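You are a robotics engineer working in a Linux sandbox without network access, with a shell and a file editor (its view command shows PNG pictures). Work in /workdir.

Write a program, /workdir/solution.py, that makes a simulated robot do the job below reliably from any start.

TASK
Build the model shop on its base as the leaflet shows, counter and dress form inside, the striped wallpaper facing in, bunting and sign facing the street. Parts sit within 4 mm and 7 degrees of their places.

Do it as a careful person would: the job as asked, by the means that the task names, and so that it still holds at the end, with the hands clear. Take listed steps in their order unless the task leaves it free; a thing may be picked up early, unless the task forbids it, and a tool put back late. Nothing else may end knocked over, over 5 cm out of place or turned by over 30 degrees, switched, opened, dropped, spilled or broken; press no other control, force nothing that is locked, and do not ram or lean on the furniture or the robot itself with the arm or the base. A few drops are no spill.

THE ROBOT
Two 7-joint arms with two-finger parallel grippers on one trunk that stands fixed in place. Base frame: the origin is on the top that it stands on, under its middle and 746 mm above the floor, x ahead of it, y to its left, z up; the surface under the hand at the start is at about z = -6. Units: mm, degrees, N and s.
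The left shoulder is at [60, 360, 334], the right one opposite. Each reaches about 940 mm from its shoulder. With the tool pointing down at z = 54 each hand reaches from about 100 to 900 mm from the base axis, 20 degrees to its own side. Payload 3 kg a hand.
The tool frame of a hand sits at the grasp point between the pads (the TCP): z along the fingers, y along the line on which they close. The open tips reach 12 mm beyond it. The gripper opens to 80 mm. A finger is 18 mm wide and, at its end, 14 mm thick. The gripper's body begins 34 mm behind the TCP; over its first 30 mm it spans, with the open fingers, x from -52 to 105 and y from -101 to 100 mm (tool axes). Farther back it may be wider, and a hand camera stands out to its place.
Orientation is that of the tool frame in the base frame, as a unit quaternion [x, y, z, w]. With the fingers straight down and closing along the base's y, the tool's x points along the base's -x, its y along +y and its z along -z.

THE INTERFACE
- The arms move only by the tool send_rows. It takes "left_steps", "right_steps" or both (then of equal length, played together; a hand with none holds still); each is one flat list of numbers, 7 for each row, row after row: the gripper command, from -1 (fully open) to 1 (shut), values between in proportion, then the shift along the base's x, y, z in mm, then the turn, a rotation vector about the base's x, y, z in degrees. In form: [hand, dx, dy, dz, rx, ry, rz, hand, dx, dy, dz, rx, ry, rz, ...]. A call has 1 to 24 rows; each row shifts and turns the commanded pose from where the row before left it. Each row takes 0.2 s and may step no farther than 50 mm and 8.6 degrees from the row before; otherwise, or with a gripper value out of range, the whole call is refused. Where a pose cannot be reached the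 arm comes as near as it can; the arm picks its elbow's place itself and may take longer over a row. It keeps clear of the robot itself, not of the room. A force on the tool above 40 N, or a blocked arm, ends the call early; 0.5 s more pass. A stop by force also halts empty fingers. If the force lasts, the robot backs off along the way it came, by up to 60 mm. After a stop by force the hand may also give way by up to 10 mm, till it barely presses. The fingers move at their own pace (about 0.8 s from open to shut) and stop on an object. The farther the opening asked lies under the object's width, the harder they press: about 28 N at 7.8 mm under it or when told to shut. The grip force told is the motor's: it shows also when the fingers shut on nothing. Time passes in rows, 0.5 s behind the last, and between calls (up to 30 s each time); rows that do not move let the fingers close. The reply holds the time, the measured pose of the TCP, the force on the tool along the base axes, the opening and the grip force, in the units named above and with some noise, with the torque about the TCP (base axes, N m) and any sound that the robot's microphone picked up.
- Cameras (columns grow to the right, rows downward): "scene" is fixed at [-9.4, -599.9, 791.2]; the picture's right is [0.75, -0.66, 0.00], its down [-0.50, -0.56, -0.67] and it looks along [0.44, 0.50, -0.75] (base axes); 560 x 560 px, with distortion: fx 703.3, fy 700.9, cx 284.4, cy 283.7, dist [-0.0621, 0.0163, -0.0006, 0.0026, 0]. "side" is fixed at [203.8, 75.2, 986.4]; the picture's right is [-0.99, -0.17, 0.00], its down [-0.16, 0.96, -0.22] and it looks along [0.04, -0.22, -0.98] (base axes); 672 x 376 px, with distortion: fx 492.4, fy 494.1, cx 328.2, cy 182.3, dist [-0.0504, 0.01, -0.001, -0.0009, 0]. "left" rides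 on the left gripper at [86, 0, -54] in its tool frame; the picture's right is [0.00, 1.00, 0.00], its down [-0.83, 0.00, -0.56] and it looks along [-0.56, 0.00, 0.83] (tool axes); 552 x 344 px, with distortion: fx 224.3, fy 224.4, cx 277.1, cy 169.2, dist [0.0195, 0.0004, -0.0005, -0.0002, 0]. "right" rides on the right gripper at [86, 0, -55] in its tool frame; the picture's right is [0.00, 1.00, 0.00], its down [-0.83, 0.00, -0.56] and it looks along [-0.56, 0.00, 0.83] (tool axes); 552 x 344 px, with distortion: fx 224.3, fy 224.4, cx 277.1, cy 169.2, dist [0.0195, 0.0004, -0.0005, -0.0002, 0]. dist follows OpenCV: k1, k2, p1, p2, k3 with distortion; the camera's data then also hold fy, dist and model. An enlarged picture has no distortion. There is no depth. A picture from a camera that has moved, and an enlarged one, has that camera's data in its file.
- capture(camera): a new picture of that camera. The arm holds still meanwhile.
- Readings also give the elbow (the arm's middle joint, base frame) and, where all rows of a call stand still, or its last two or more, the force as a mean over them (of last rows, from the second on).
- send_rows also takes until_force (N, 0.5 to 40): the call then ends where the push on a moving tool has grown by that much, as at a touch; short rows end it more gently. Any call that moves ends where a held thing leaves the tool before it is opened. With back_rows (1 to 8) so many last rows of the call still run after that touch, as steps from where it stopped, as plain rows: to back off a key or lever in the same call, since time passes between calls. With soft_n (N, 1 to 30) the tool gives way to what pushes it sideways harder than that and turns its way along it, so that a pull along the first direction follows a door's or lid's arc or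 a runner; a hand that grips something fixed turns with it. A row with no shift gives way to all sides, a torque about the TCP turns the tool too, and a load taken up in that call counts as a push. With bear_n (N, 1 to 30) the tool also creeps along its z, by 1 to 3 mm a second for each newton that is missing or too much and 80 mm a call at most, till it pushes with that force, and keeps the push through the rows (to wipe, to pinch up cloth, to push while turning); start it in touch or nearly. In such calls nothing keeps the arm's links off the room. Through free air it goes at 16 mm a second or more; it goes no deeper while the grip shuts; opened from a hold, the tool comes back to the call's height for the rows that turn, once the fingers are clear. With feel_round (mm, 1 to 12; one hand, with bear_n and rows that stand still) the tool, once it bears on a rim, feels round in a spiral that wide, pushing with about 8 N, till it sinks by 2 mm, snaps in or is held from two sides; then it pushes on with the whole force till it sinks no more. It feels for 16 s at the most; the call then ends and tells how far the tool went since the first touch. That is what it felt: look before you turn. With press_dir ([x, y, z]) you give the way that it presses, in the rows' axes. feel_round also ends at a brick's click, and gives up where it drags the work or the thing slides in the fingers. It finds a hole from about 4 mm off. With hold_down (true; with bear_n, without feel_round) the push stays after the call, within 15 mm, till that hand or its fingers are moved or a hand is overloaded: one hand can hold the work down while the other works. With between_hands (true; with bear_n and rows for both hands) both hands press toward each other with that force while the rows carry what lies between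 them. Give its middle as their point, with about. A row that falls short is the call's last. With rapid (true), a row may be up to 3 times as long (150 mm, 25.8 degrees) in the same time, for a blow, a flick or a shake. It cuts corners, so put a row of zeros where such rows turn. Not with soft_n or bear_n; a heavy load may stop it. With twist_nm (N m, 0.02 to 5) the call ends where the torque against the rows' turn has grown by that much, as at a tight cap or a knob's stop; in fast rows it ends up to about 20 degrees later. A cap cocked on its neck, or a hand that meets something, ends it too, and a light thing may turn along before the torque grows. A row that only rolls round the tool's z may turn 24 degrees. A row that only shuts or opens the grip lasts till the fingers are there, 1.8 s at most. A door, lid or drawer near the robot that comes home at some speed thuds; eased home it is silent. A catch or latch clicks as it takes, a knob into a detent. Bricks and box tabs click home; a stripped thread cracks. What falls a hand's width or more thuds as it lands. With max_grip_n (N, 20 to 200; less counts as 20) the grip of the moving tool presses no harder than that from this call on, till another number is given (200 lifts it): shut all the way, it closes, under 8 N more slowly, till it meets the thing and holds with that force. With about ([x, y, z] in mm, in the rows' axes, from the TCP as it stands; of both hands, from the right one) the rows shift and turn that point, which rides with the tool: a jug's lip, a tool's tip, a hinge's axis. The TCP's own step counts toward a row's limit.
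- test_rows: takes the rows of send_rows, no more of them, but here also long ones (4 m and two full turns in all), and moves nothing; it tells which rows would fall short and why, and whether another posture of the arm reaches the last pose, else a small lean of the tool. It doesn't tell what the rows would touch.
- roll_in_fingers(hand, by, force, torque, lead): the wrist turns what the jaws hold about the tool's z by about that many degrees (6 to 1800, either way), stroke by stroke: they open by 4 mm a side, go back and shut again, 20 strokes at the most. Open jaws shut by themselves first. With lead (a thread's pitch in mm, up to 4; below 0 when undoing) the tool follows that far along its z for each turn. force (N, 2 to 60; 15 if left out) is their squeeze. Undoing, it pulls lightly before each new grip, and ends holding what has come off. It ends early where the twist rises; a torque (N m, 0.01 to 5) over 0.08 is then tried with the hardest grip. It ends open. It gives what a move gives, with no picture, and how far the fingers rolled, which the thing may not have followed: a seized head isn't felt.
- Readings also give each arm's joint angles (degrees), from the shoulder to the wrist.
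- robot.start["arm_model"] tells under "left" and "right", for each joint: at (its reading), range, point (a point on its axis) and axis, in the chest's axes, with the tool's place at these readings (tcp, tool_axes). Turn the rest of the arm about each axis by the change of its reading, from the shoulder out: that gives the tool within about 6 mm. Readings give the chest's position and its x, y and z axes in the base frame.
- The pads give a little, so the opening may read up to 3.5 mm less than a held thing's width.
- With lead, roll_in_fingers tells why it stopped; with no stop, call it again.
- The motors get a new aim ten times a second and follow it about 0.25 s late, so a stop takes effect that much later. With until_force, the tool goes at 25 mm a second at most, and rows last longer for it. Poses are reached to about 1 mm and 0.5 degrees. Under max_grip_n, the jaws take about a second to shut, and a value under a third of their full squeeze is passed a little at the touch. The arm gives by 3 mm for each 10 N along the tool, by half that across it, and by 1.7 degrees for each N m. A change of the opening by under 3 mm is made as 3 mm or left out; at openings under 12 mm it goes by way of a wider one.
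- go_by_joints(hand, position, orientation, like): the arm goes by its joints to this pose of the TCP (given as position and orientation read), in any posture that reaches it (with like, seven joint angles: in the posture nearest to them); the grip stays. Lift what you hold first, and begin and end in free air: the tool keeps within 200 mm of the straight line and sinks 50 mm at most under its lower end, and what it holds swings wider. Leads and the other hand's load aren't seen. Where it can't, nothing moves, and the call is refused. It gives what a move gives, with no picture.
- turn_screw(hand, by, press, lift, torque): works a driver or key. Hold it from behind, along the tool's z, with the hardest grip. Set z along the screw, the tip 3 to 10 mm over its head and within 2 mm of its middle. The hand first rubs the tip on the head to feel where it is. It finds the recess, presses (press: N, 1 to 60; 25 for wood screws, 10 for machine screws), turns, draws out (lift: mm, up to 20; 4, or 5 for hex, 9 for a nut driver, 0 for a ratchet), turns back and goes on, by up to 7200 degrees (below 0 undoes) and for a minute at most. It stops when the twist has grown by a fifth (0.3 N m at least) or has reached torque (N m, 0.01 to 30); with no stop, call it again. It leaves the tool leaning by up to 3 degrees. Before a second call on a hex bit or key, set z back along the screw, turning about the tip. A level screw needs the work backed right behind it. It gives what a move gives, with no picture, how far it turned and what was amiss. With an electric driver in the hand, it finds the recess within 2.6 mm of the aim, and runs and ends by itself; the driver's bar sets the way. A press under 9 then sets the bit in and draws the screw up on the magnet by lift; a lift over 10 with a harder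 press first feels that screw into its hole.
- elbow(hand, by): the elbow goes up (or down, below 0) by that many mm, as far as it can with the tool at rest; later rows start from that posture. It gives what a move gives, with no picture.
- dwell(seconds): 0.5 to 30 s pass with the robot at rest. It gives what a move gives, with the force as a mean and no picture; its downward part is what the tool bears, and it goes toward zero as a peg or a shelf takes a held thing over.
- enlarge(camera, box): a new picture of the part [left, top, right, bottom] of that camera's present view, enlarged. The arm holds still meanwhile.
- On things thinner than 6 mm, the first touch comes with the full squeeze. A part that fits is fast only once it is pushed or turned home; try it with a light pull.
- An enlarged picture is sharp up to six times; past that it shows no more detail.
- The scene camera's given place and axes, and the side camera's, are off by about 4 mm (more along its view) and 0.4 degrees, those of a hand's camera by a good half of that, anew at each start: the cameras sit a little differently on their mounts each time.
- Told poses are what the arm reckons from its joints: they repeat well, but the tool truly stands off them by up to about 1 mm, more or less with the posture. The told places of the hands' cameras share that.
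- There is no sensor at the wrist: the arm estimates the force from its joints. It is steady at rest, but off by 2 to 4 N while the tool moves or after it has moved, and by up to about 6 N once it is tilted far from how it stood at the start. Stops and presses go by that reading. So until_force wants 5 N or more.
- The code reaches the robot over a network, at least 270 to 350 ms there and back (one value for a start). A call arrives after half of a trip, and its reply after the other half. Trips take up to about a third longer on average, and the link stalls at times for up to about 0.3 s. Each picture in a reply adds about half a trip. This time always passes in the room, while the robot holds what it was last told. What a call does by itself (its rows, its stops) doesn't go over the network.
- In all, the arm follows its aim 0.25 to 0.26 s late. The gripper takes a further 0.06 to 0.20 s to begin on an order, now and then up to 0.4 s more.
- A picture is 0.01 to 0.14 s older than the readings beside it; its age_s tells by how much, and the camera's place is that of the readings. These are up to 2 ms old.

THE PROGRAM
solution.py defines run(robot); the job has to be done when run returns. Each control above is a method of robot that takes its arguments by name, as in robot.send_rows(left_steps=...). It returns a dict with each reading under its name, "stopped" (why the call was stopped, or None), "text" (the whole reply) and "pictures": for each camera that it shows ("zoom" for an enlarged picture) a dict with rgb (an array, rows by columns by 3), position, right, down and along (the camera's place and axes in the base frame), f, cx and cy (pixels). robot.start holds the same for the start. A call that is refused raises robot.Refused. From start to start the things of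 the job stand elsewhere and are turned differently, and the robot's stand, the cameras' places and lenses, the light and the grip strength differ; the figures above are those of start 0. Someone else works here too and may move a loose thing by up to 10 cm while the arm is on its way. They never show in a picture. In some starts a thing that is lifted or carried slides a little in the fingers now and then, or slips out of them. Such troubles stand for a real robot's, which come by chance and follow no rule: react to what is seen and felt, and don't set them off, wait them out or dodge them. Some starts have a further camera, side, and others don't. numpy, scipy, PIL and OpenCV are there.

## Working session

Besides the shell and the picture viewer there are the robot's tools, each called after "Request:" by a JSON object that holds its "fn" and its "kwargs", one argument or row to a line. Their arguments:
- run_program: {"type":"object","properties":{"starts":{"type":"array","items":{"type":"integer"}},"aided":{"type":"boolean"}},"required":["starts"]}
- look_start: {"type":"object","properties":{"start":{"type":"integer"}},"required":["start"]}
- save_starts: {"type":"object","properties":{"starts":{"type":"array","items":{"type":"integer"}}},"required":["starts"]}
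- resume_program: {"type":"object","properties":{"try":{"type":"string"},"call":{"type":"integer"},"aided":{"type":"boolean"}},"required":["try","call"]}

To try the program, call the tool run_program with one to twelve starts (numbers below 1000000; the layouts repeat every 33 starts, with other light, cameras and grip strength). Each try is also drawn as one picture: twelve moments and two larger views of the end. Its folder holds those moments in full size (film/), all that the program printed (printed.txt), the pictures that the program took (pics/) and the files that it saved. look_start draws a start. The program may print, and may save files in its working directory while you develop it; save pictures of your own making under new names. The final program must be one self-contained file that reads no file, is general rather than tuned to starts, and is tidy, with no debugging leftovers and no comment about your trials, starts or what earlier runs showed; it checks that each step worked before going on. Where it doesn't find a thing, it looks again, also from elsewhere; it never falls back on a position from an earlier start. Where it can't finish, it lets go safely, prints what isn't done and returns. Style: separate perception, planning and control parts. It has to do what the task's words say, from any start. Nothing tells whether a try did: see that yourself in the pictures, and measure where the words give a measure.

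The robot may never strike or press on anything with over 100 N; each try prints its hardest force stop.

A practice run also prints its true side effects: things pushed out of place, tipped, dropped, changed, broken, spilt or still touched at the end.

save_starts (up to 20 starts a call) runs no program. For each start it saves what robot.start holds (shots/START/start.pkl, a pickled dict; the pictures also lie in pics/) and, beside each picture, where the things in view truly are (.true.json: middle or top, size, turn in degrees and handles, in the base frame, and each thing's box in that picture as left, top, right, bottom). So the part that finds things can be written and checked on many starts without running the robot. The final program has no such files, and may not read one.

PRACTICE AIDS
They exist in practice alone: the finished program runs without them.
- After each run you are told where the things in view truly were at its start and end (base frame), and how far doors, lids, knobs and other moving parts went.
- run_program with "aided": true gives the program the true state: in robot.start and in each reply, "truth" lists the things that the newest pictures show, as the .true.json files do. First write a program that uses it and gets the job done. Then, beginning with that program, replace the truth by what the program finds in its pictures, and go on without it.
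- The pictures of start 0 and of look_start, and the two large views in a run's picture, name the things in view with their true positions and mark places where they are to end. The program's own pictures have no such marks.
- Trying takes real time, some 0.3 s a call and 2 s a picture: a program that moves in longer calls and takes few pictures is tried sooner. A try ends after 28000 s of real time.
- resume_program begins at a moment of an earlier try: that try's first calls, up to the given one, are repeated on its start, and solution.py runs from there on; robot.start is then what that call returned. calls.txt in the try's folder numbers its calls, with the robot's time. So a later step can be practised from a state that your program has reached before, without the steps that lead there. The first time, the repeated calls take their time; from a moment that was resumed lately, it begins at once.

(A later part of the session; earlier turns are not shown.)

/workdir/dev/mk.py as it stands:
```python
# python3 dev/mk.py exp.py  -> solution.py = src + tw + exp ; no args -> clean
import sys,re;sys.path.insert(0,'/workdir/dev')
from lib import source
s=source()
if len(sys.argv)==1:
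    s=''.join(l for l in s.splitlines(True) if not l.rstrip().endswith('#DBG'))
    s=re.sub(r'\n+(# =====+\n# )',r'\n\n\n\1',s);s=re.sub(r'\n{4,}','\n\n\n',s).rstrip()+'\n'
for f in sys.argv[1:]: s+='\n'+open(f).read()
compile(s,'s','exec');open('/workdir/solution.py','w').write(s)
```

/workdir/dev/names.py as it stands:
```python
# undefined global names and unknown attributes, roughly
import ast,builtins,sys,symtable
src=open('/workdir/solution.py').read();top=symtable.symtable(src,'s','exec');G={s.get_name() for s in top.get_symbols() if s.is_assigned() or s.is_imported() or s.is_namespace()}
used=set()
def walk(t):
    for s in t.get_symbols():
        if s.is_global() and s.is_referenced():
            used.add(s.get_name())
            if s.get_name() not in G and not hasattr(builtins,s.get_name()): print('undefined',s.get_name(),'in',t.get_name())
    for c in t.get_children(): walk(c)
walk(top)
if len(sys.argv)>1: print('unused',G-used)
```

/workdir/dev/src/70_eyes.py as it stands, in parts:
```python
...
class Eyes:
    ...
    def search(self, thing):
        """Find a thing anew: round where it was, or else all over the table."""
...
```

```bash
cd /workdir && cat > solution.py <<'E'
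import numpy as np, re
def run(robot):
    rnd=np.random.default_rng(4);h='left';OPEN=1-28.5/40
    def rows(g,d=(0,0,0,0,0,0),n=1,**k): return robot.send_rows(**{h+'_steps':[g,*map(float,d)]*n},**k)
    r=rows(OPEN);P=np.array(r[h+'_position']);rz=0
    for lo,hi,N in ((-1.1,-.1,120),(.8,2.6,300)):
        hits=[]
        for k in range(N):
            d=np.r_[rnd.uniform(-1,1),rnd.uniform(-1,1),rnd.uniform(lo,hi)];nz=rnd.uniform(-15,15)
            a=rows(OPEN,np.r_[P+d-r[h+'_position'],0,0,nz-rz]/4,4);rz=nz;r=rows(1,n=3)
            m=re.search(r'limit at (\d+)',r['stopped'] or '')
            if m: hits.append((round(float(a[h+'_position'][2]-P[2]),1),int(m[1])))
            if r[h+'_width']<10: print('lost',k);break
            r=rows(OPEN,n=1)
        print(lo,hi,N,len(hits),sorted(hits)[:40])
E
```

```text
(no output)
```

Request:
{"fn": "resume_program", "kwargs": {
  "try": "045_start106",
  "call": 271
}}

```text
start 106: the program ran to its end; ended at 2590 s after 1261 calls; force stops 0; side effects: none; picture: runs/049_start106/film.png
truly, at the start (base frame, mm): shop base middle [308.0, -145.0, -2.0], turned -16.0 degrees; shop counter middle [315.0, -405.0, 7.0], turned -170.0 degrees; dress form stand middle [518.0, -65.0, 13.0], turned 163.0 degrees; dress form middle [257.0, -398.0, 8.0], turned 53.0 degrees; long shop wall middle [413.0, 57.0, 37.0], turned -87.0 degrees; short shop wall middle [270.0, 95.0, 37.0], turned -87.0 degrees; short shop wall middle [322.0, 5.0, 37.0], turned -87.0 degrees; gate panel middle [317.0, 93.0, 37.0], turned -87.0 degrees; window panel middle [366.0, 54.0, 37.0], turned -87.0 degrees; shop roof middle [308.0, -334.0, 0.0], turned -9.0 degrees; shop sign middle [224.0, 82.0, 13.0], turned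 -87.0 degrees; chimney middle [133.0, -250.0, 8.0], turned 25.0 degrees; rose pot middle [433.0, -267.0, 6.0], turned 169.0 degrees; rose pot middle [92.0, -247.0, 6.0], turned 66.0 degrees; street lamp middle [229.0, -1.0, 40.0], turned -87.0 degrees; shop leaflet middle [644.0, -178.0, 122.0], turned -98.0 degrees
truly, at the end (base frame, mm): shop base middle [332.0, -120.0, -2.0], turned -3.0 degrees; shop counter middle [302.0, -92.0, 12.0], turned 178.0 degrees; dress form stand middle [517.0, -64.0, 13.0], turned 165.0 degrees; dress form middle [257.0, -398.0, 8.0], turned 53.0 degrees; long shop wall middle [413.0, 57.0, 37.0], turned -87.0 degrees; short shop wall middle [270.0, 95.0, 37.0], turned -87.0 degrees; short shop wall middle [322.0, 5.0, 37.0], turned -87.0 degrees; gate panel middle [317.0, 93.0, 37.0], turned -87.0 degrees; window panel middle [366.0, 54.0, 37.0], turned -87.0 degrees; shop roof middle [308.0, -334.0, 0.0], turned -9.0 degrees; shop sign middle [224.0, 82.0, 13.0], turned -87.0 degrees; chimney middle [133.0, -250.0, 8.0], turned 25.0 degrees; rose pot middle [433.0, -267.0, 6.0], turned 169.0 degrees; rose pot middle [92.0, -247.0, 6.0], turned 66.0 degrees; street lamp middle [229.0, -1.0, 40.0], turned -87.0 degrees; shop leaflet middle [644.0, -178.0, 122.0], turned -98.0 degrees
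-1.1 -0.1 120 0 []
0.8 2.6 300 0 []
```

```bash
cd /workdir && ls dev dev/src && wc -l dev/src/* && cat dev/src/10_kit* && cat dev/b.sh
```

```text
dev:
b.sh
ba2.py
ba_base.py
base.py
bench.py
bench.sh
bench2.py
cases.pkl
cases.py
chk.py
cl.py
cs.py
e_build.py
e_drop.py
e_fine.py
e_probe.py
e_probe2.py
e_probe3.py
e_profile.py
e_survey.py
e_truth.py
e_two.py
e_wig.py
ed.py
env.py
ex.py
feas.py
feas.sh
feas2.py
geo.py
kin0.py
lg.py
lg.sh
lib.py
lk.py
mem.sh
mk.py
mont.py
names.py
pics.py
plot.py
plotlay.py
pushes.py
show.py
src
src_bak32
src_bak41
src_bak43
src_old1
sv.py
t_find.py
truths.py
tw.py
why.py

dev/src:
00_head.py
10_kit.py
20_world.py
30_picture.py
32_edges.py
34_find.py
36_table.py
40_kin.py
45_space.py
50_plan.py
60_rig.py
65_motion.py
70_eyes.py
75_hands.py
80_job.py
   140 dev/src/00_head.py
   178 dev/src/10_kit.py
   173 dev/src/20_world.py
    55 dev/src/30_picture.py
   245 dev/src/32_edges.py
   279 dev/src/34_find.py
    57 dev/src/36_table.py
    92 dev/src/40_kin.py
   147 dev/src/45_space.py
   444 dev/src/50_plan.py
   155 dev/src/60_rig.py
    81 dev/src/65_motion.py
   277 dev/src/70_eyes.py
   231 dev/src/75_hands.py
   186 dev/src/80_job.py
  2740 total
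# =============================================================================
# The kit, at its nominal size
# =============================================================================

TAB = 8.5
HOLE_DEPTH = 9.0
WALL_HEIGHT = 70.0
BASE_HEIGHT = 14.0
RACK_HEIGHT = 14.0


class Shape:
    """A solid of stacked rings: circles (radius, z) or rectangles (half length, half width, z).

    holes are the dark rectangles (x, y, length, width) in its top; hue is that of its paint, in degrees.
    """

    def __init__(self, profile, holes=(), hue=None):
        self.round = len(profile[0]) == 2
        if self.round:
            angles = np.radians(np.arange(0, 360, 15))
            ring = np.c_[np.cos(angles), np.sin(angles)]
            profile = [(r, r, z) for r, z in profile]
        else:
            ring = np.array([(1, 1), (-1, 1), (-1, -1), (1, -1)])
        self.profile, self.holes, self.hue = np.array(profile, float), holes, hue
        self.rings = np.array([np.c_[ring * (hx, hy), np.full(len(ring), z)] for hx, hy, z in profile])
        self.bottom, self.top = self.profile[[0, -1], 2]
        self.half = self.profile[:, :2].max(0)
        self.flat = self.half[1] < 3


def panel(length, tab_length, height=WALL_HEIGHT):
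    tab, half = tab_length / 2, length / 2
    return Shape([(tab, 1.8, 0), (tab, 1.8, TAB), (half, 2, TAB), (half, 2, TAB + height)])


BASE = Shape([(95, 58, -BASE_HEIGHT), (95, 58, 0)], holes=[
    (0, 47, 136, 4), (-73, 22, 4, 30), (73, 22, 4, 30), (-48, -3, 40, 4), (28, -3, 80, 4),
    (-30, 26, 30, 16), (28, 20, 14, 14), (-78, -36, 14, 14), (-18, -36, 14, 14), (78, -38, 14, 14)])
RACK = Shape([(82.5, 105, -RACK_HEIGHT), (82.5, 105, 0)], holes=[
    (0, 90, 136, 4), (0, 45, 80, 4), (-40, 0, 40, 4), (45, 0, 30, 4), (-45, -45, 30, 4), (-35, -90, 50, 4),
    (60, -45, 14, 14), (45, -90, 14, 14)])
ROOF = Shape([(68, 21, 0), (71, 23, 5), (79, 29, 5), (79, 29, 18)], holes=[(-12, -16, 50, 4), (55, 10, 13, 13)])
COUNTER = Shape([(14, 7, 0), (14.9, 7.9, 1), (14.9, 7.9, 27.5), (17, 9, 28.5), (17, 9, 31.5)], hue=172)
CHIMNEY = Shape([(5.5, 5.5, 0), (6.4, 6.4, 1), (6.4, 6.4, 28.5), (8, 8, 29), (8, 8, 32.5)], hue=10)
STAND = Shape([(5.9, 0), (6.9, 1), (6.9, 18), (2.2, 21), (2.2, 41.5), (1, 43.5)], hue=35)
FORM = Shape([(10, 0), (10, 3), (6.5, 14), (9.5, 25), (3, 29), (3, 33)], hue=290)
POT = Shape([(5.9, 0), (6.9, 1), (6.9, 10), (9.4, 24), (5.5, 24.2), (8.6, 28.5), (2.5, 31.8)], hue=8)
LAMP = Shape([(5.9, 0), (6.9, 1), (6.9, 20.5), (2.6, 26.5), (2.6, 65), (4.9, 65), (7.1, 79), (8.3, 79), (0.6, 85.5)])


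@dataclass(eq=False)
class Thing:
    """A thing on the table; its frame lies at its foot, that of a board in its top."""
    name: str
    shape: Shape
    pose: np.ndarray = None
    scale: float = 1.0

    def at(self, x=0.0, y=0.0, z=0.0, yaw=0.0):
        """Pose of a place that is given in this thing's nominal measures."""
        return self.pose @ pose(*np.multiply((x, y, z), self.scale), rz=yaw)

    def box(self, rings=None):
        """A block round the thing, or round so many of its lowest rings."""
        hx, hy, top = self.shape.profile[:rings].max(0)
        return Boxes.spanning(self.scale * np.array([-hx, hx, -hy, hy, self.shape.bottom, top]))

    @property
    def middle(self):
        return apply(self.pose, self.box().poses[0, :3, 3])

    @property
    def tilt(self):
        return angle_between(self.pose[:3, 2], UP)

    @property
    def heading(self):
        """The direction on the table of its length or, where it lies, of its upright."""
        return yaw_of(self.pose @ pose(ry=-90 * (45 < self.tilt < 135)))

    def corners(self, spare=0.0):
        return self.box().moved(self.pose).corners(spare)

    @property
    def placed(self):
        return False

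    def vertices(self):
        return apply(self.pose, self.shape.rings.reshape(-1, 3) * self.scale)


@dataclass
class Hold:
    """How a part is held.

    pose: its pose in the tool frame, which began as first; taken: its pose on the table before it was taken up.
    setbacks: how often it has failed to go home from this hold.
    """
    hand: str
    pose: np.ndarray
    width: float
    taken: np.ndarray = None
    setbacks: int = 0

    def __post_init__(self):
        self.first = self.pose


@dataclass(eq=False)
class Part(Thing):
    """A part of the shop.

    seat: x, y and z of its foot on the thing named in support.
    entry: how deep it goes into that thing, or over it.
    turns: the turns about its upright at which it is seated rightly.
    berth: x, y and z of its foot in the rack, if it has a place there.
    sidestep: how far beside its seat, along y, it comes down past its neighbours.
    pads: (x, z, closing direction, width) of the places where the fingers may take it.
    printed: the side, along y, on which a panel bears its stripes, bunting or letters.
    carrier: the name of the thing that it stands in now.
    fumbles: how often the fingers have failed to take it up where it fell.
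    """
    support: str = "base"
    seat: tuple = ()
    entry: float = HOLE_DEPTH
    turns: tuple = (0,)
    berth: tuple = None
    sidestep: float = 0.0
    pads: tuple = ()
    printed: int = 0
    carrier: str = None
    hold: Hold = None
    fumbles: int = 0

    def __post_init__(self):
        if self.berth and self.pose is None:
            self.carrier = "rack"

    @property
    def placed(self):
        return self.carrier == self.support

    @property
    def loose(self):
        return self.pose is not None and not self.hold and not self.carrier


def kit_parts():
    """The parts in the order of the leaflet's steps."""
    def wall(name, shape, seat, turn, berth, offsets=(0,), z=0.0, **more):
        return Part(name, shape, seat=(*seat, z - TAB), entry=TAB, turns=(turn,), berth=(*berth, -TAB),
                    pads=[(offset, shape.top - 14, 90, 4) for offset in offsets], **more)

    def turned(name, shape, seat, height, width, **more):
        return Part(name, shape, seat=seat, turns=tuple(range(0, 360, 15)),
                    pads=[(0, height, direction, width) for direction in range(0, 180, 15)], **more)

    return [
        Part("counter", COUNTER, seat=(-30, 26, -HOLE_DEPTH), turns=(0, 180),
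             pads=[(0, 26, 90, 18), (0, 26, 0, 34), (10, 26, 90, 18), (-10, 26, 90, 18)]),
        turned("stand", STAND, (28, 20, -HOLE_DEPTH), 18, 14),
        turned("dress form", FORM, (0, 0, 30), 25, 18, support="stand", entry=13.5),
        wall("long wall", panel(150, 136), (0, 47), 0, (0, 90), (0, -25, 25), printed=-1),
        wall("left wall", panel(44, 30), (-73, 22), -90, (-45, -45), (0, -10, 10), sidestep=-4, printed=1),
        wall("right wall", panel(44, 30), (73, 22), 90, (45, 0), (0, -10, 10), sidestep=-4, printed=1),
        wall("window", panel(94, 80), (28, -3), 0, (0, 45), (0, -24, 24), sidestep=-4, printed=-1),
        wall("gate", panel(54, 40), (-48, -3), 0, (-40, 0), (0, -14, 14), sidestep=-5, printed=1),
        Part("roof", ROOF, seat=(0, 22, WALL_HEIGHT - 5), entry=5, pads=[(x, 14, 90, 58) for x in (0, -20, 20)]),
        Part("chimney", CHIMNEY, support="roof", seat=(55, 10, ROOF.top - HOLE_DEPTH), turns=(0, 90, 180, 270),
             pads=[(0, 27, 0, 16), (0, 27, 90, 16)]),
        wall("sign", panel(64, 50, 24), (-12, -16), 0, (-35, -90), (0, -18, 18), ROOF.top, support="roof", printed=-1),
        turned("lamp", LAMP, (78, -38, -HOLE_DEPTH), 78, 16, berth=(45, -90, -HOLE_DEPTH)),
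        turned("left pot", POT, (-78, -36, -HOLE_DEPTH), 23.5, 18),
        turned("middle pot", POT, (-18, -36, -HOLE_DEPTH), 23.5, 18),
    ]

cd /workdir;python3 dev/mk.py dev/tw.py $*; python3 dev/names.py
```

```bash
cd /workdir && cat dev/src/75_hands*
```

```text
# =============================================================================
# Control: handling the parts
# =============================================================================

TOUCH = 6.0
PUSH = 12.0
SEATED = 2.5
# (x, y, height over a hole's rim) along a way down that circles, since the arm finds its aim to half a millimetre only.
SPIRAL = np.array([(1.5 * np.cos(0.9 * k), 1.5 * np.sin(0.9 * k), 1 - 0.17 * k) for k in range(21)]
                  + [(0, 0, -3), (0, 0, -4)])
# How far beside a hole a part is aimed, try after try.
AIMS = np.array([(0, 0), (0, 0), (0, 0), (1, 0), (-0.7, 0.7), (-0.7, -0.7)])


def require_grip(part, grip):
    """Check that a part is still held as it was planned for."""
    slip = part.hold.pose @ grip
    if norm(slip[:3, 3]) > 6 or norm(turn_between(np.eye(4), slip)) > 6:
        raise Trouble(f"the {part.name} has slid in the fingers")


class Insertion:
    """Brings a held part from above its goal down into it."""

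    def __init__(self, hands, part, plan):
        self.rig, self.mover, self.eyes = hands.rig, hands.mover, hands.eyes
        self.part, self.plan, self.hand, self.goal = part, plan, plan.place.hand, plan.goal
        self.board = self.goal.support and hands.world.board_under(self.goal.support)
        clutter, _ = hands.planner.surroundings(part)
        self.blind = not part.shape.flat and blindness(self.tool_at(0), self.goal.pose(), clutter)

    def tool_at(self, height, beside=(0, 0)):
        """The tool's pose that puts the part this high over its goal."""
        return self.goal.pose() @ pose(*beside, height, rz=self.plan.turn) @ inverse(self.part.hold.pose)

    def height(self):
        self.mover.check_load(self.hand)
        return (self.part.pose - self.goal.pose())[2, 3]

    def look(self, reaches, from_side):
        """See how the part sits in the fingers, and where its goal is."""
        self.mover.check_load(self.hand)
        picture = self.rig.look(self.hand, self.part.corners(12))
        sure = self.eyes.check_hold(self.part, picture, reaches)
        if self.board:
            self.eyes.sight(self.hand, self.board, reaches, [picture])
        if from_side or not (sure or self.part.shape.flat):
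            self.eyes.inspect(self.part, self.board)
        require_grip(self.part, self.plan.grip)

    def line_up(self):
        """Bring the part straight over its goal; gives the tool's pose there."""
        self.look(WIDE, from_side=not self.board)
        self.rig.require_reach(self.hand, self.tool_at(0))
        self.rig.move(self.hand, self.tool_at(self.height(), (0, self.goal.sidestep)))
        return self.tool_at(self.height())

    def lower(self):
        """Bring the part down, and try it on its hole until it is home."""
        rig, hand, goal = self.rig, self.hand, self.goal
        for gap, step in ((25, 5), (5, 2.5)):
            if rig.move(hand, self.tool_at(goal.entry + gap, (0, goal.sidestep)), step, 8):
                note("blocked at", self.height())  #DBG
                raise Blocked(self.part)
        for count, beside in enumerate(AIMS if self.board else AIMS[:1]):
            if count:
                puzzling = abs(self.height() - goal.entry) > SEATED
                rig.move(hand, shifted(rig.aim[hand], (goal.entry + 3) * UP), 2.5)
                self.look(WIDE, from_side=puzzling or count % 2 == 0)
            else:
                self.look(NARROW, from_side=self.board and self.blind)
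            self.push(beside, circling=count > 0 and self.part.shape is not FORM)
            note("pushed", count, TOUCH, self.height(), (inverse(goal.pose(0)) @ self.part.pose)[:2, 3])  #DBG
            if abs(self.height()) < SEATED * (1 if self.board else 2):
                return
        raise Blocked(self.part)

    def push(self, beside, circling):
        """Come down until the part touches, and push it home once it has entered."""
        rig, hand, entry = self.rig, self.hand, self.goal.entry
        rig.move(hand, self.tool_at(entry + 3, beside), 2, 8)
        if not (circling and rig.follow(hand, [self.tool_at(entry + at[2], beside + at[:2]) for at in SPIRAL], 14)):
            rig.move(hand, self.tool_at(-4, beside), 1, TOUCH)
        if 1 < self.height() < entry - SEATED:
            rig.move(hand, shifted(rig.aim[hand], -(self.height() + 5) * UP), 1.2, PUSH)


class Hands:
    """Takes parts up, puts them down and slides things over the table."""

    def __init__(self, rig, world, planner, mover, eyes):
        self.rig, self.world, self.planner, self.mover, self.eyes = rig, world, planner, mover, eyes
        self.way_out, self.access = {}, None

    def arrive(self, access):
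        """Take a hand to the beginning of its straight way."""
        self.access = access
        self.mover.park(OTHER[access.hand], access.rest, [access.above])
        self.mover.go(access.hand, access.above)
        self.way_out[access.hand] = self.rig.aim[access.hand]

    def withdraw(self):
        """Take a hand that is at the work back, the way it came."""
        while self.way_out:
            hand, above = self.way_out.popitem()
            start = self.rig.aim[hand]
            way = (above - start)[:3, 3]
            self.rig.move(hand, shifted(start, unit(way) * min(norm(way), 15)), step=4)
            self.rig.move(hand, shifted(start, way), step=20)
            self.mover.check_load(hand)

    def let_go(self, hand, width):
        self.rig.set_opening(hand, width + RELEASE_SPARE)
        if part := self.world.held(hand):
            part.hold = None

    def approach(self, part, plan):
        """Bring the fingers down to a part, looking at it on the way."""
        rig, hand = self.rig, plan.pick.hand
        rig.set_opening(hand, plan.width + plan.spare)
        self.arrive(plan.pick)
        rig.require_reach(hand, part.pose @ plan.grip)
        pictures = [self.eyes.sight(hand, part, WIDE)]
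        for height in (40, 0):
            if rig.move(hand, shifted(part.pose @ plan.grip, unit(plan.pick.lift) * height), 20, None if height else 8):
                raise Lost(part)
            if part.carrier:
                pictures.append(rig.look(hand, part.corners(6)))
            pictures.append(self.eyes.sight(hand, part, WIDE[1:], pictures[-1:]))
        rig.move(hand, part.pose @ plan.grip, step=2)

    def touch_down(self, hand):
        self.rig.move(hand, shifted(self.rig.aim[hand], -10 * UP), 1, TOUCH)

    def shut(self, part, plan):
        """Close the fingers on a part; gives how it is then held."""
        hand = plan.pick.hand
        width = self.rig.set_opening(hand, 0)
        note("shut", width, plan.width, self.rig.force(hand))  #DBG
        if not max(0 if part.shape.round else 0.6 * plan.width - 2, EMPTY_WIDTH) < width < plan.width + 2:
            self.let_go(hand, max(width, plan.width))
            raise Lost(part)
        return Hold(hand, inverse(self.rig.pose(hand)) @ part.pose, plan.width, part.pose)

    def pick(self, part, plan):
        """Take a part up."""
        self.approach(part, plan)
        if part.shape.flat and abs(part.pose[2, 1]) > 0.99:
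            self.touch_down(plan.pick.hand)
        part.hold, part.carrier = self.shut(part, plan), None
        note("lift")  #DBG
        self.withdraw()

    def hand_over(self, part, plan):
        """Let the other hand take a held part."""
        rig, giver, taker, before = self.rig, part.hold.hand, plan.pick.hand, copy.copy(part.hold)
        rig.set_opening(taker, plan.width + PICK_SPARE)
        self.mover.park(taker)
        self.mover.rise(giver, 240)
        self.mover.go(giver, plan.pick.rest)
        swing = 90 if part.shape.flat else 30
        self.eyes.inspect(part, swings=sorted(range(-swing, swing + 1, 15), key=abs))
        require_grip(part, inverse(before.pose))
        self.arrive(plan.pick)
        rig.require_reach(taker, part.pose @ plan.grip)
        for back in (70, 30, 0):
            if rig.move(taker, part.pose @ plan.grip @ pose(z=-back), 5, 8):
                raise Trouble(f"the {taker} hand meets the {part.name} too early")
            self.mover.check_load(giver)
            self.eyes.refit_hold(part, rig.pose(giver), [rig.look(taker, part.corners(12))], (1, 1, 1, 1, 3, 1), WIDE)
        rig.move(taker, part.pose @ plan.grip, 2, 8)
        part.hold = replace(self.shut(part, plan), taken=np.eye(4))
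        self.let_go(giver, before.width)
        self.way_out = {giver: rig.aim[giver] @ pose(z=-STANDOFF)}
        self.withdraw()

    def put(self, part, plan):
        """Lower a held part onto its goal, and let it go once it is home."""
        hand, goal, insertion = plan.place.hand, plan.goal, Insertion(self, part, plan)
        self.arrive(plan.place)
        self.way_out[hand] = insertion.line_up()
        insertion.lower()
        if isinstance(insertion.board, Part):
            self.centre(hand, insertion.board)
        self.let_go(hand, plan.width)
        self.world.move(part, goal.pose(0 if part.shape.round else plan.turn))
        part.carrier = goal.support and goal.support.name
        self.withdraw()
        self.eyes.sight(hand, part, WIDE)
        self.eyes.confirm(part, [self.rig.look(hand, part.corners(8))])

    def lay_down(self, part, access):
        """Lower a held part until it touches the table, and let it go."""
        hand, width = access.hand, part.hold.width
        self.arrive(access)
        self.rig.require_reach(hand, access.target)
        if not self.rig.move(hand, shifted(access.target, 10 * UP), 5, 8):
            self.rig.move(hand, shifted(access.target, -4 * UP), 1.5, TOUCH)
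        self.mover.check_load(hand)
        self.let_go(hand, width)
        self.withdraw()

    def centre(self, hand, roof):
        """Draw the roof back over its seat by the part in hand, since the walls sway in their slots."""
        self.eyes.sight(hand, roof, WIDE)
        seat = self.world.seated_pose(roof)
        home = slid(roof.pose, *(seat - roof.pose)[:2, 3], turn_between(roof.pose, seat)[2])
        note("centre", (home - roof.pose)[:2, 3], turn_between(roof.pose, home)[2])  #DBG
        self.rig.move(hand, home @ inverse(roof.pose) @ self.rig.aim[hand], 1, TOUCH)
        self.world.move(roof, home)

    def slide(self, slide, plan):
        """Draw a thing along its way, by a handle or else with the finger tips pressed on its top."""
        rig, hand, thing, handle = self.rig, plan.pick.hand, slide.thing, slide.handle
        self.approach(handle or thing, plan)
        if handle:
            self.shut(handle, plan)
        else:
            self.touch_down(hand)
        start = rig.aim[hand]
        lift = (self.way_out[hand] - start)[2, 3] * UP
        for T in slide.way[1:]:
            if rig.move(hand, T @ inverse(slide.way[0]) @ start, 5, touch=handle and 20, bear=None if handle else 7):
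                break
        self.world.move(thing, shifted(rig.aim[hand], (start - rig.aim[hand])[2, 3] * UP) @ inverse(start) @ thing.pose)
        self.let_go(hand, plan.width)
        self.way_out[hand] = shifted(rig.aim[hand], lift)
        self.withdraw()
```

```bash
cd /workdir && cat dev/src/60_rig* dev/src/65_motion* dev/src/80_job*
```

```text
# =============================================================================
# Control: the robot's interface
# =============================================================================

class Trouble(Exception):
    """A step did not go as planned."""


class OutOfReach(Trouble):
    """The robot would not go where a plan wanted it."""


class Lost(Trouble):
    """A thing is not where it was believed to be."""

    def __init__(self, thing):
        super().__init__(f"the {thing.name} is not where it was")
        self.thing = thing


class Dropped(Lost):
    """A part has slipped out of the fingers."""


class Blocked(Trouble):
    """A held part did not go home."""

    def __init__(self, part):
        super().__init__(f"the {part.name} does not go home")
        self.part = part


class Rig:
    """The robot's controls, in poses and postures. aim is the pose that each hand was last told."""

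    def __init__(self, robot):
        self.robot, self.reply = robot, robot.start
        self.aim = {hand: self.pose(hand) for hand in OTHER}
        self.opening = {hand: 80.0 for hand in OTHER}
        self.mount = {hand: np.zeros(6) for hand in OTHER}
        self.lens = {hand: Picture(robot.start["pictures"][hand], self.mount[hand]) for hand in OTHER}
        self.camera_in_tool = {hand: inverse(self.aim[hand]) @ self.lens[hand].told for hand in OTHER}

    @property
    def stop(self):
        return self.reply.get("stopped") or ""

    def pose(self, hand):
        T = pose(*self.reply[hand + "_position"])
        T[:3, :3] = Rotation.from_quat(self.reply[hand + "_orientation"]).as_matrix()
        return T

    def joints(self, hand):
        return np.array(self.reply[hand + "_joint angles"])

    def width(self, hand):
        return self.reply[hand + "_width"]

    def force(self, hand):
        return np.array(self.reply[hand + "_contact_force"])

    def body(self, hand):
        """Blocks that cover this arm with its hand, and the fixed parts of the robot."""
        links = BALL_LINK <= 6
        balls = np.c_[arm_balls(hand, self.joints(hand))[links], BALL_RADIUS[links]]
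        cubes = Boxes.spanning(*[np.add.outer(ball[:3], (-ball[3], ball[3])) for ball in balls])
        return cubes + hand_boxes(self.width(hand)).moved(self.pose(hand)) + COLUMNS

    def call(self, control, **arguments):
        try:
            return getattr(self.robot, control)(**arguments)
        except self.robot.Refused as refusal:
            raise OutOfReach(f"the robot refuses {control}: {refusal}") from None

    def steps(self, hand, rows):
        return {hand + "_steps": [float(value) for row in rows for value in (1 - self.opening[hand] / 40, *row)]}

    def change_to(self, hand, T):
        return np.r_[(T - self.aim[hand])[:3, 3], turn_between(self.aim[hand], T)]

    def move(self, hand, T, step=30.0, touch=None, bear=None):
        """Go straight to T in rows of this length. Tells whether it was stopped.

        touch is a force at which to stop, bear one with which to press down on the way.
        """
        options = {"until_force": touch} if touch else {"bear_n": bear, "press_dir": [0, 0, -1]} if bear else {}
        start, change = self.aim[hand], self.change_to(hand, T)
        count = int(max(norm(change[:3]) / step, norm(change[3:]) / min(8, step / 2))) + 1
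        for done in range(0, count, 24):
            rows = self.steps(hand, [change / count] * min(24, count - done))
            self.reply = self.call("send_rows", **rows, **options)
            if self.stop:
                now = self.pose(hand)
                gone = change * (self.change_to(hand, now) @ change) / (change @ change + 1e-9)
                on_line = pose(*(start[:3, 3] + gone[:3]), *gone[3:]) @ shifted(start, -start[:3, 3])
                self.aim[hand] = on_line if "row's line" in self.stop else now
                return True
        self.aim[hand] = T if norm((T - self.pose(hand))[:3, 3]) < 6 else self.pose(hand)
        return False

    def follow(self, hand, poses, touch):
        """Go through the places of these poses, a row to each, and stop at that force. Tells whether it was stopped."""
        start = self.aim[hand]
        places = np.array([start, *poses])[:, :3, 3]
        rows = np.pad(np.diff(places, axis=0), ((0, 0), (0, 3)))
        self.reply = self.call("send_rows", **self.steps(hand, rows), until_force=touch)
        self.aim[hand] = shifted(start, (self.pose(hand)[:3, 3] if self.stop else places[-1]) - places[0])
        return bool(self.stop)

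    def require_reach(self, hand, T):
        rows = self.steps(hand, [self.change_to(hand, T) / 6] * 6)
        text = self.call("test_rows", **rows)["text"]
        if "fall short" in text:
            note("UNREACHED", text)  #DBG
            raise OutOfReach(f"the {hand} hand does not reach {T[:3, 3].round()}")

    def set_opening(self, hand, opening):
        """Move the fingers; gives the width at which they come to rest."""
        self.opening[hand] = float(np.clip(opening, 0, 80))
        self.reply = self.call("send_rows", **self.steps(hand, np.zeros((3, 6))))
        return self.width(hand)

    def go(self, hand, joints):
        """One move by the joints; tells whether the robot took it on."""
        T = tool_pose(hand, joints)
        try:
            self.reply = self.robot.go_by_joints(
                hand=hand, position=T[:3, 3].tolist(), like=joints.tolist(),
                orientation=Rotation.from_matrix(T[:3, :3]).as_quat().tolist())
        except self.robot.Refused:
            return False
        self.aim[hand] = self.pose(hand) if self.stop else T
        return True

    def enlarge(self, hand, box):
        reply = self.call("enlarge", camera=hand, box=[int(round(edge)) for edge in box])
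        picture = Picture(reply["pictures"]["zoom"], self.mount[hand])
        picture.tool = picture.told @ inverse(self.camera_in_tool[hand])
        picture.robot = finger_outline(self.width(hand)).moved(picture.tool) + self.body(OTHER[hand])
        return picture

    def look(self, hand, points=None, least=1.0, most=5.0):
        """A picture of the hand's camera round the points, enlarged by a factor between least and most."""
        lens = self.lens[hand]
        low, high = np.zeros(2), lens.size
        if points is not None:
            pixels = lens.pixels(apply(inverse(self.pose(hand) @ self.camera_in_tool[hand]), points))
            low, high = np.clip([pixels.min(0) - 5, pixels.max(0) + 5], 0, lens.size)
        half = lens.size / 2 * np.clip(((high - low) / lens.size).max(), 1 / most, 1 / least)
        ticks = [[(a + b) / 2] if b - a < 2.2 * h else np.linspace(a + h, b - h, int((b - a) / h / 1.92) + 1)
                 for a, b, h in zip(low, high, half)]
        tiles = [self.enlarge(hand, (*(middle - half), *(middle + half)))
                 for middle in np.clip(list(itertools.product(*ticks)), half, lens.size - half)]
        return stitched(tiles) if len(tiles) > 1 else tiles[0]



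# =============================================================================
# Control: moving through free space
# =============================================================================

EMPTY_WIDTH = 1.2


class Mover:
    """Moves the arms through the free space of the world."""

    def __init__(self, rig, world):
        self.rig, self.world = rig, world

    def space(self, hand):
        world, part = self.world, self.world.held(hand)
        return Space(hand, world.clutter([part]) + world.floor(), self.rig.joints(OTHER[hand]),
                     hand_boxes(self.rig.width(hand)), part and part.box().moved(part.hold.pose))

    def check_load(self, hand):
        """Keep track of what the hand holds, and notice when it has left the fingers."""
        part = self.world.held(hand)
        if part:
            part.pose = self.rig.pose(hand) @ part.hold.pose
            if "left the tool" in self.rig.stop:
                self.rig.set_opening(hand, 0)
            if self.rig.width(hand) < EMPTY_WIDTH:
                part.hold, part.pose = None, pose(*part.middle[:2], self.world.table)
                raise Dropped(part)

    def go(self, hand, goal):
        """Take the arm to a posture along a free route."""
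        for attempt in range(4):
            start = self.rig.joints(hand)
            if np.abs(start - goal).max() < 1:
                return
            route = self.space(hand).route(start, goal, attempt)
            if route is None:
                continue
            hops = []
            for a, b in zip([start] + route, route):
                count = int(travel(a, b) * (attempt + 1) / 110) + 1
                hops += list(np.linspace(a, b, count + 1)[1:])
            if all(self.hop(hand, posture) for posture in hops):
                return
        raise OutOfReach(f"there is no free way for the {hand} arm")

    def hop(self, hand, posture):
        """A short move by the joints, taken back if the arm meets something; tells whether the robot took it on."""
        before = self.rig.joints(hand)
        if not self.rig.go(hand, posture):
            return False
        if self.world.held(hand) and ((at := self.rig.pose(hand)[:3, 3])[2] > 360 or not -620 < at[1] < 220 or not 40 < at[0] < 570): note("FAR", at.round())  #DBG
        self.check_load(hand)
        if self.rig.stop:
            self.rig.go(hand, before)
            raise OutOfReach(f"the {hand} arm has met something")
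        return True

    def park(self, hand, rest=None, retreats=()):
        """Take an arm out of the other one's way.

        Where that one is too near, it first goes to one of the retreats, or at last to its own rest.
        """
        rest, other = RESTS[hand][0] if rest is None else rest, OTHER[hand]
        if np.abs(self.rig.joints(hand) - rest).max() <= 15:
            return
        for retreat in (self.rig.joints(other), *retreats, RESTS[other][0]):
            with suppress(OutOfReach):
                self.go(other, retreat)
                self.go(hand, rest)
                return
        raise OutOfReach(f"the {hand} arm does not get out of the way")

    def rise(self, hand, z):
        now = self.rig.aim[hand]
        if now[2, 3] < z:
            self.rig.move(hand, shifted(now, (z - now[2, 3]) * UP))



# =============================================================================
# The job
# =============================================================================

ATTEMPTS = 10
AWKWARD = 9.0


class Builder:
    """Decides what to do next, and what to do when a step goes wrong."""

    def __init__(self, robot):
        self.rig, self.world = Rig(robot), World()
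        self.planner = Planner(self.world)
        self.mover = Mover(self.rig, self.world)
        self.eyes = Eyes(self.rig, self.world, self.planner, self.mover)
        self.hands = Hands(self.rig, self.world, self.planner, self.mover, self.eyes)

    def build(self):
        """Take the leaflet's steps in their order."""
        for hand in OTHER:
            self.mover.rise(hand, 380)
        self.insist(self.eyes.survey)
        parts = self.world.parts
        roof = parts.index(self.world.things["roof"])
        self.insist(self.fit, parts[0])
        with suppress(Trouble):
            self.insist(self.make_room)
        self.insist(self.empty_hands)
        for stage in (parts[:roof], parts[roof:]):
            for part in stage:
                self.insist(self.advance, part)
            self.insist(self.check, stage)

    def finish(self):
        """Set down what a hand still holds, and take the hands clear."""
        with suppress(Trouble):
            self.insist(self.empty_hands)
        for hand in OTHER:
            with suppress(Trouble):
                self.mover.park(hand)

    def insist(self, step, *arguments):
        """Take a step again and again, each time after seeing what stood in its way."""
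        trouble = None
        for _ in range(ATTEMPTS):
            try:
                self.hands.withdraw()
                if isinstance(trouble, Lost) and not getattr(trouble.thing, "hold", None):
                    self.eyes.search(trouble.thing)
                if isinstance(trouble, Blocked):
                    trouble.part.hold.setbacks += 1
                    self.eyes.inspect(trouble.part)
                step(*arguments)
                return
            except Trouble as caught:
                note("TROUBLE", caught)  #DBG
                trouble, access, self.hands.access = caught.with_traceback(None), self.hands.access, None
                if access and not isinstance(trouble, Dropped):
                    self.planner.mishaps.append((access.hand, access.target))
        raise trouble

    def choose(self, plans, part):
        if not plans:
            raise Trouble(f"no hand has a way to move the {part.name}")
        return plans[0]

    def carry(self, part, plans):
        """Bring a part to the goal of the best plan."""
        plan = self.choose(plans, part)
        note("====", part.name, plan.place.hand, plan.cost, "lean", np.degrees(np.arcsin(-plan.grip[2, 0])), "to", plan.goal.support and plan.goal.support.name)  #DBG
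        if not part.hold:
            self.hands.pick(part, plan)
        HOOK("carry", self, part, plan)  #DBG
        self.hands.put(part, plan)

    def slide(self, slide):
        """Clear a slide's way, slide the thing, and see where it and what it rubbed on have got to."""
        thing = slide.thing
        swept = Boxes(slide.way @ thing.box().poses, np.repeat(thing.box().halves, len(slide.way), 0))
        for part in slide.blockers:
            self.carry(part, self.planner.set_aside(part, swept))
        slide.blockers = []
        note("==== slide", thing.name, (slide.way[-1] - slide.way[0])[:2, 3], turn_between(slide.way[0], slide.way[-1])[2])  #DBG
        self.hands.slide(slide, self.choose(self.planner.pulls(slide), thing))
        for board in (self.world.base, self.world.rack):
            if board is not thing and tool_gap(blocks([board]), thing.box(), slide.way).min() < 3:
                self.eyes.search(board)
        self.eyes.search(thing)
        if norm(thing.corners() - thing.box().moved(slide.way[0]).corners()).max() < 8:
            raise Trouble(f"the {thing.name} does not slide")

    def stopovers(self, part):
        """Ways to set a part down where it can be taken anew."""
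        return self.planner.plans(part, self.world.berth(part)) if part.berth else self.planner.set_aside(part)

    def advance(self, last):
        """Seat the parts up to this one, and so again any earlier one that has come off."""
        parts = self.world.parts
        for part in parts[:parts.index(last) + 1]:
            if not (part.placed or part.hold):
                self.empty_hands()
            self.fit(part)

    def fit(self, part):
        """Seat a part: by way of a better place, or of the other hand, where it has to be taken differently."""
        bettered = False
        for _ in range(8):
            if part.placed:
                return
            plans = self.planner.plans(part, self.world.seat(part))
            awkward = not plans or plans[0].cost > AWKWARD or part.hold and part.hold.setbacks > 1
            if awkward and not (bettered or part.carrier) and (ways := self.stopovers(part)):
                self.carry(part, ways)
                bettered = True
            elif plans:
                self.carry(part, plans)
            elif part.hold:
                self.regrip(part)
            elif part.tilt < 3 and (slide := self.planner.base_slide()):
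                self.slide(slide)
            else:
                self.rescue(part)
        raise Trouble(f"the {part.name} does not get to its seat")

    def regrip(self, part):
        """Get a part out of a grip in which it cannot be stood up."""
        plans = self.planner.handovers(part)
        if plans and plans[0].cost < 2 * AWKWARD:
            note("==== handover", part.name, plans[0].pick.hand, plans[0].cost)  #DBG
            self.hands.hand_over(part, plans[0])
        else:
            note("==== rescue-lay", part.name)  #DBG
            self.hands.lay_down(part, self.choose(self.planner.lay_downs(part), part))
            self.eyes.search(part)

    def rescue(self, part):
        """Take up a part that cannot be taken as it should be, or draw it free where that fails."""
        plans = self.planner.rescues(part) if part.tilt > 3 or part.shape is not ROOF else []
        if part.loose and (not plans or part.fumbles > 2) and (slide := self.planner.freeing_slide(part)):
            part.fumbles = 0
            self.slide(slide)
        elif plans:
            note("==== rescue", part.name, plans[0].pick.hand, plans[0].cost, plans[0].width, plans[0].grip[:3, 3].round())  #DBG
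            part.fumbles += 1
            self.hands.pick(part, plans[0])
            part.fumbles = 0
        else:
            note("NOWAY")  #DBG
            raise Lost(part)

    def check(self, parts):
        """See that the parts are still seated, and seat again any that were found not to be."""
        self.advance(parts[-1])
        self.eyes.review(parts)

    def empty_hands(self):
        """Set down what the hands hold."""
        for part in filter(None, map(self.world.held, OTHER)):
            if ways := self.stopovers(part):
                self.carry(part, ways)
            else:
                self.hands.lay_down(part, self.choose(self.planner.lay_downs(part), part))

    def make_room(self):
        """Slide the base to where all seats are in reach, and clear away parts that the shop would hem in."""
        self.empty_hands()
        if slide := self.planner.base_slide():
            self.slide(slide)
        for part in self.planner.hemmed_in():
            if ways := self.planner.set_aside(part):
                self.carry(part, ways)


def run(robot):
    robot = Spy(robot)  #DBG
    builder = Builder(robot)
    try:
        builder.build()
    except Trouble as trouble:
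        HOOK("stuck", builder.eyes, [])  #DBG
        missing = ", ".join(part.name for part in builder.world.parts if not part.placed)
        print(f"Not done, since {trouble}. Not seated: {missing or 'none that is known of'}.")
    report(builder, robot)  #DBG
    builder.finish()
```

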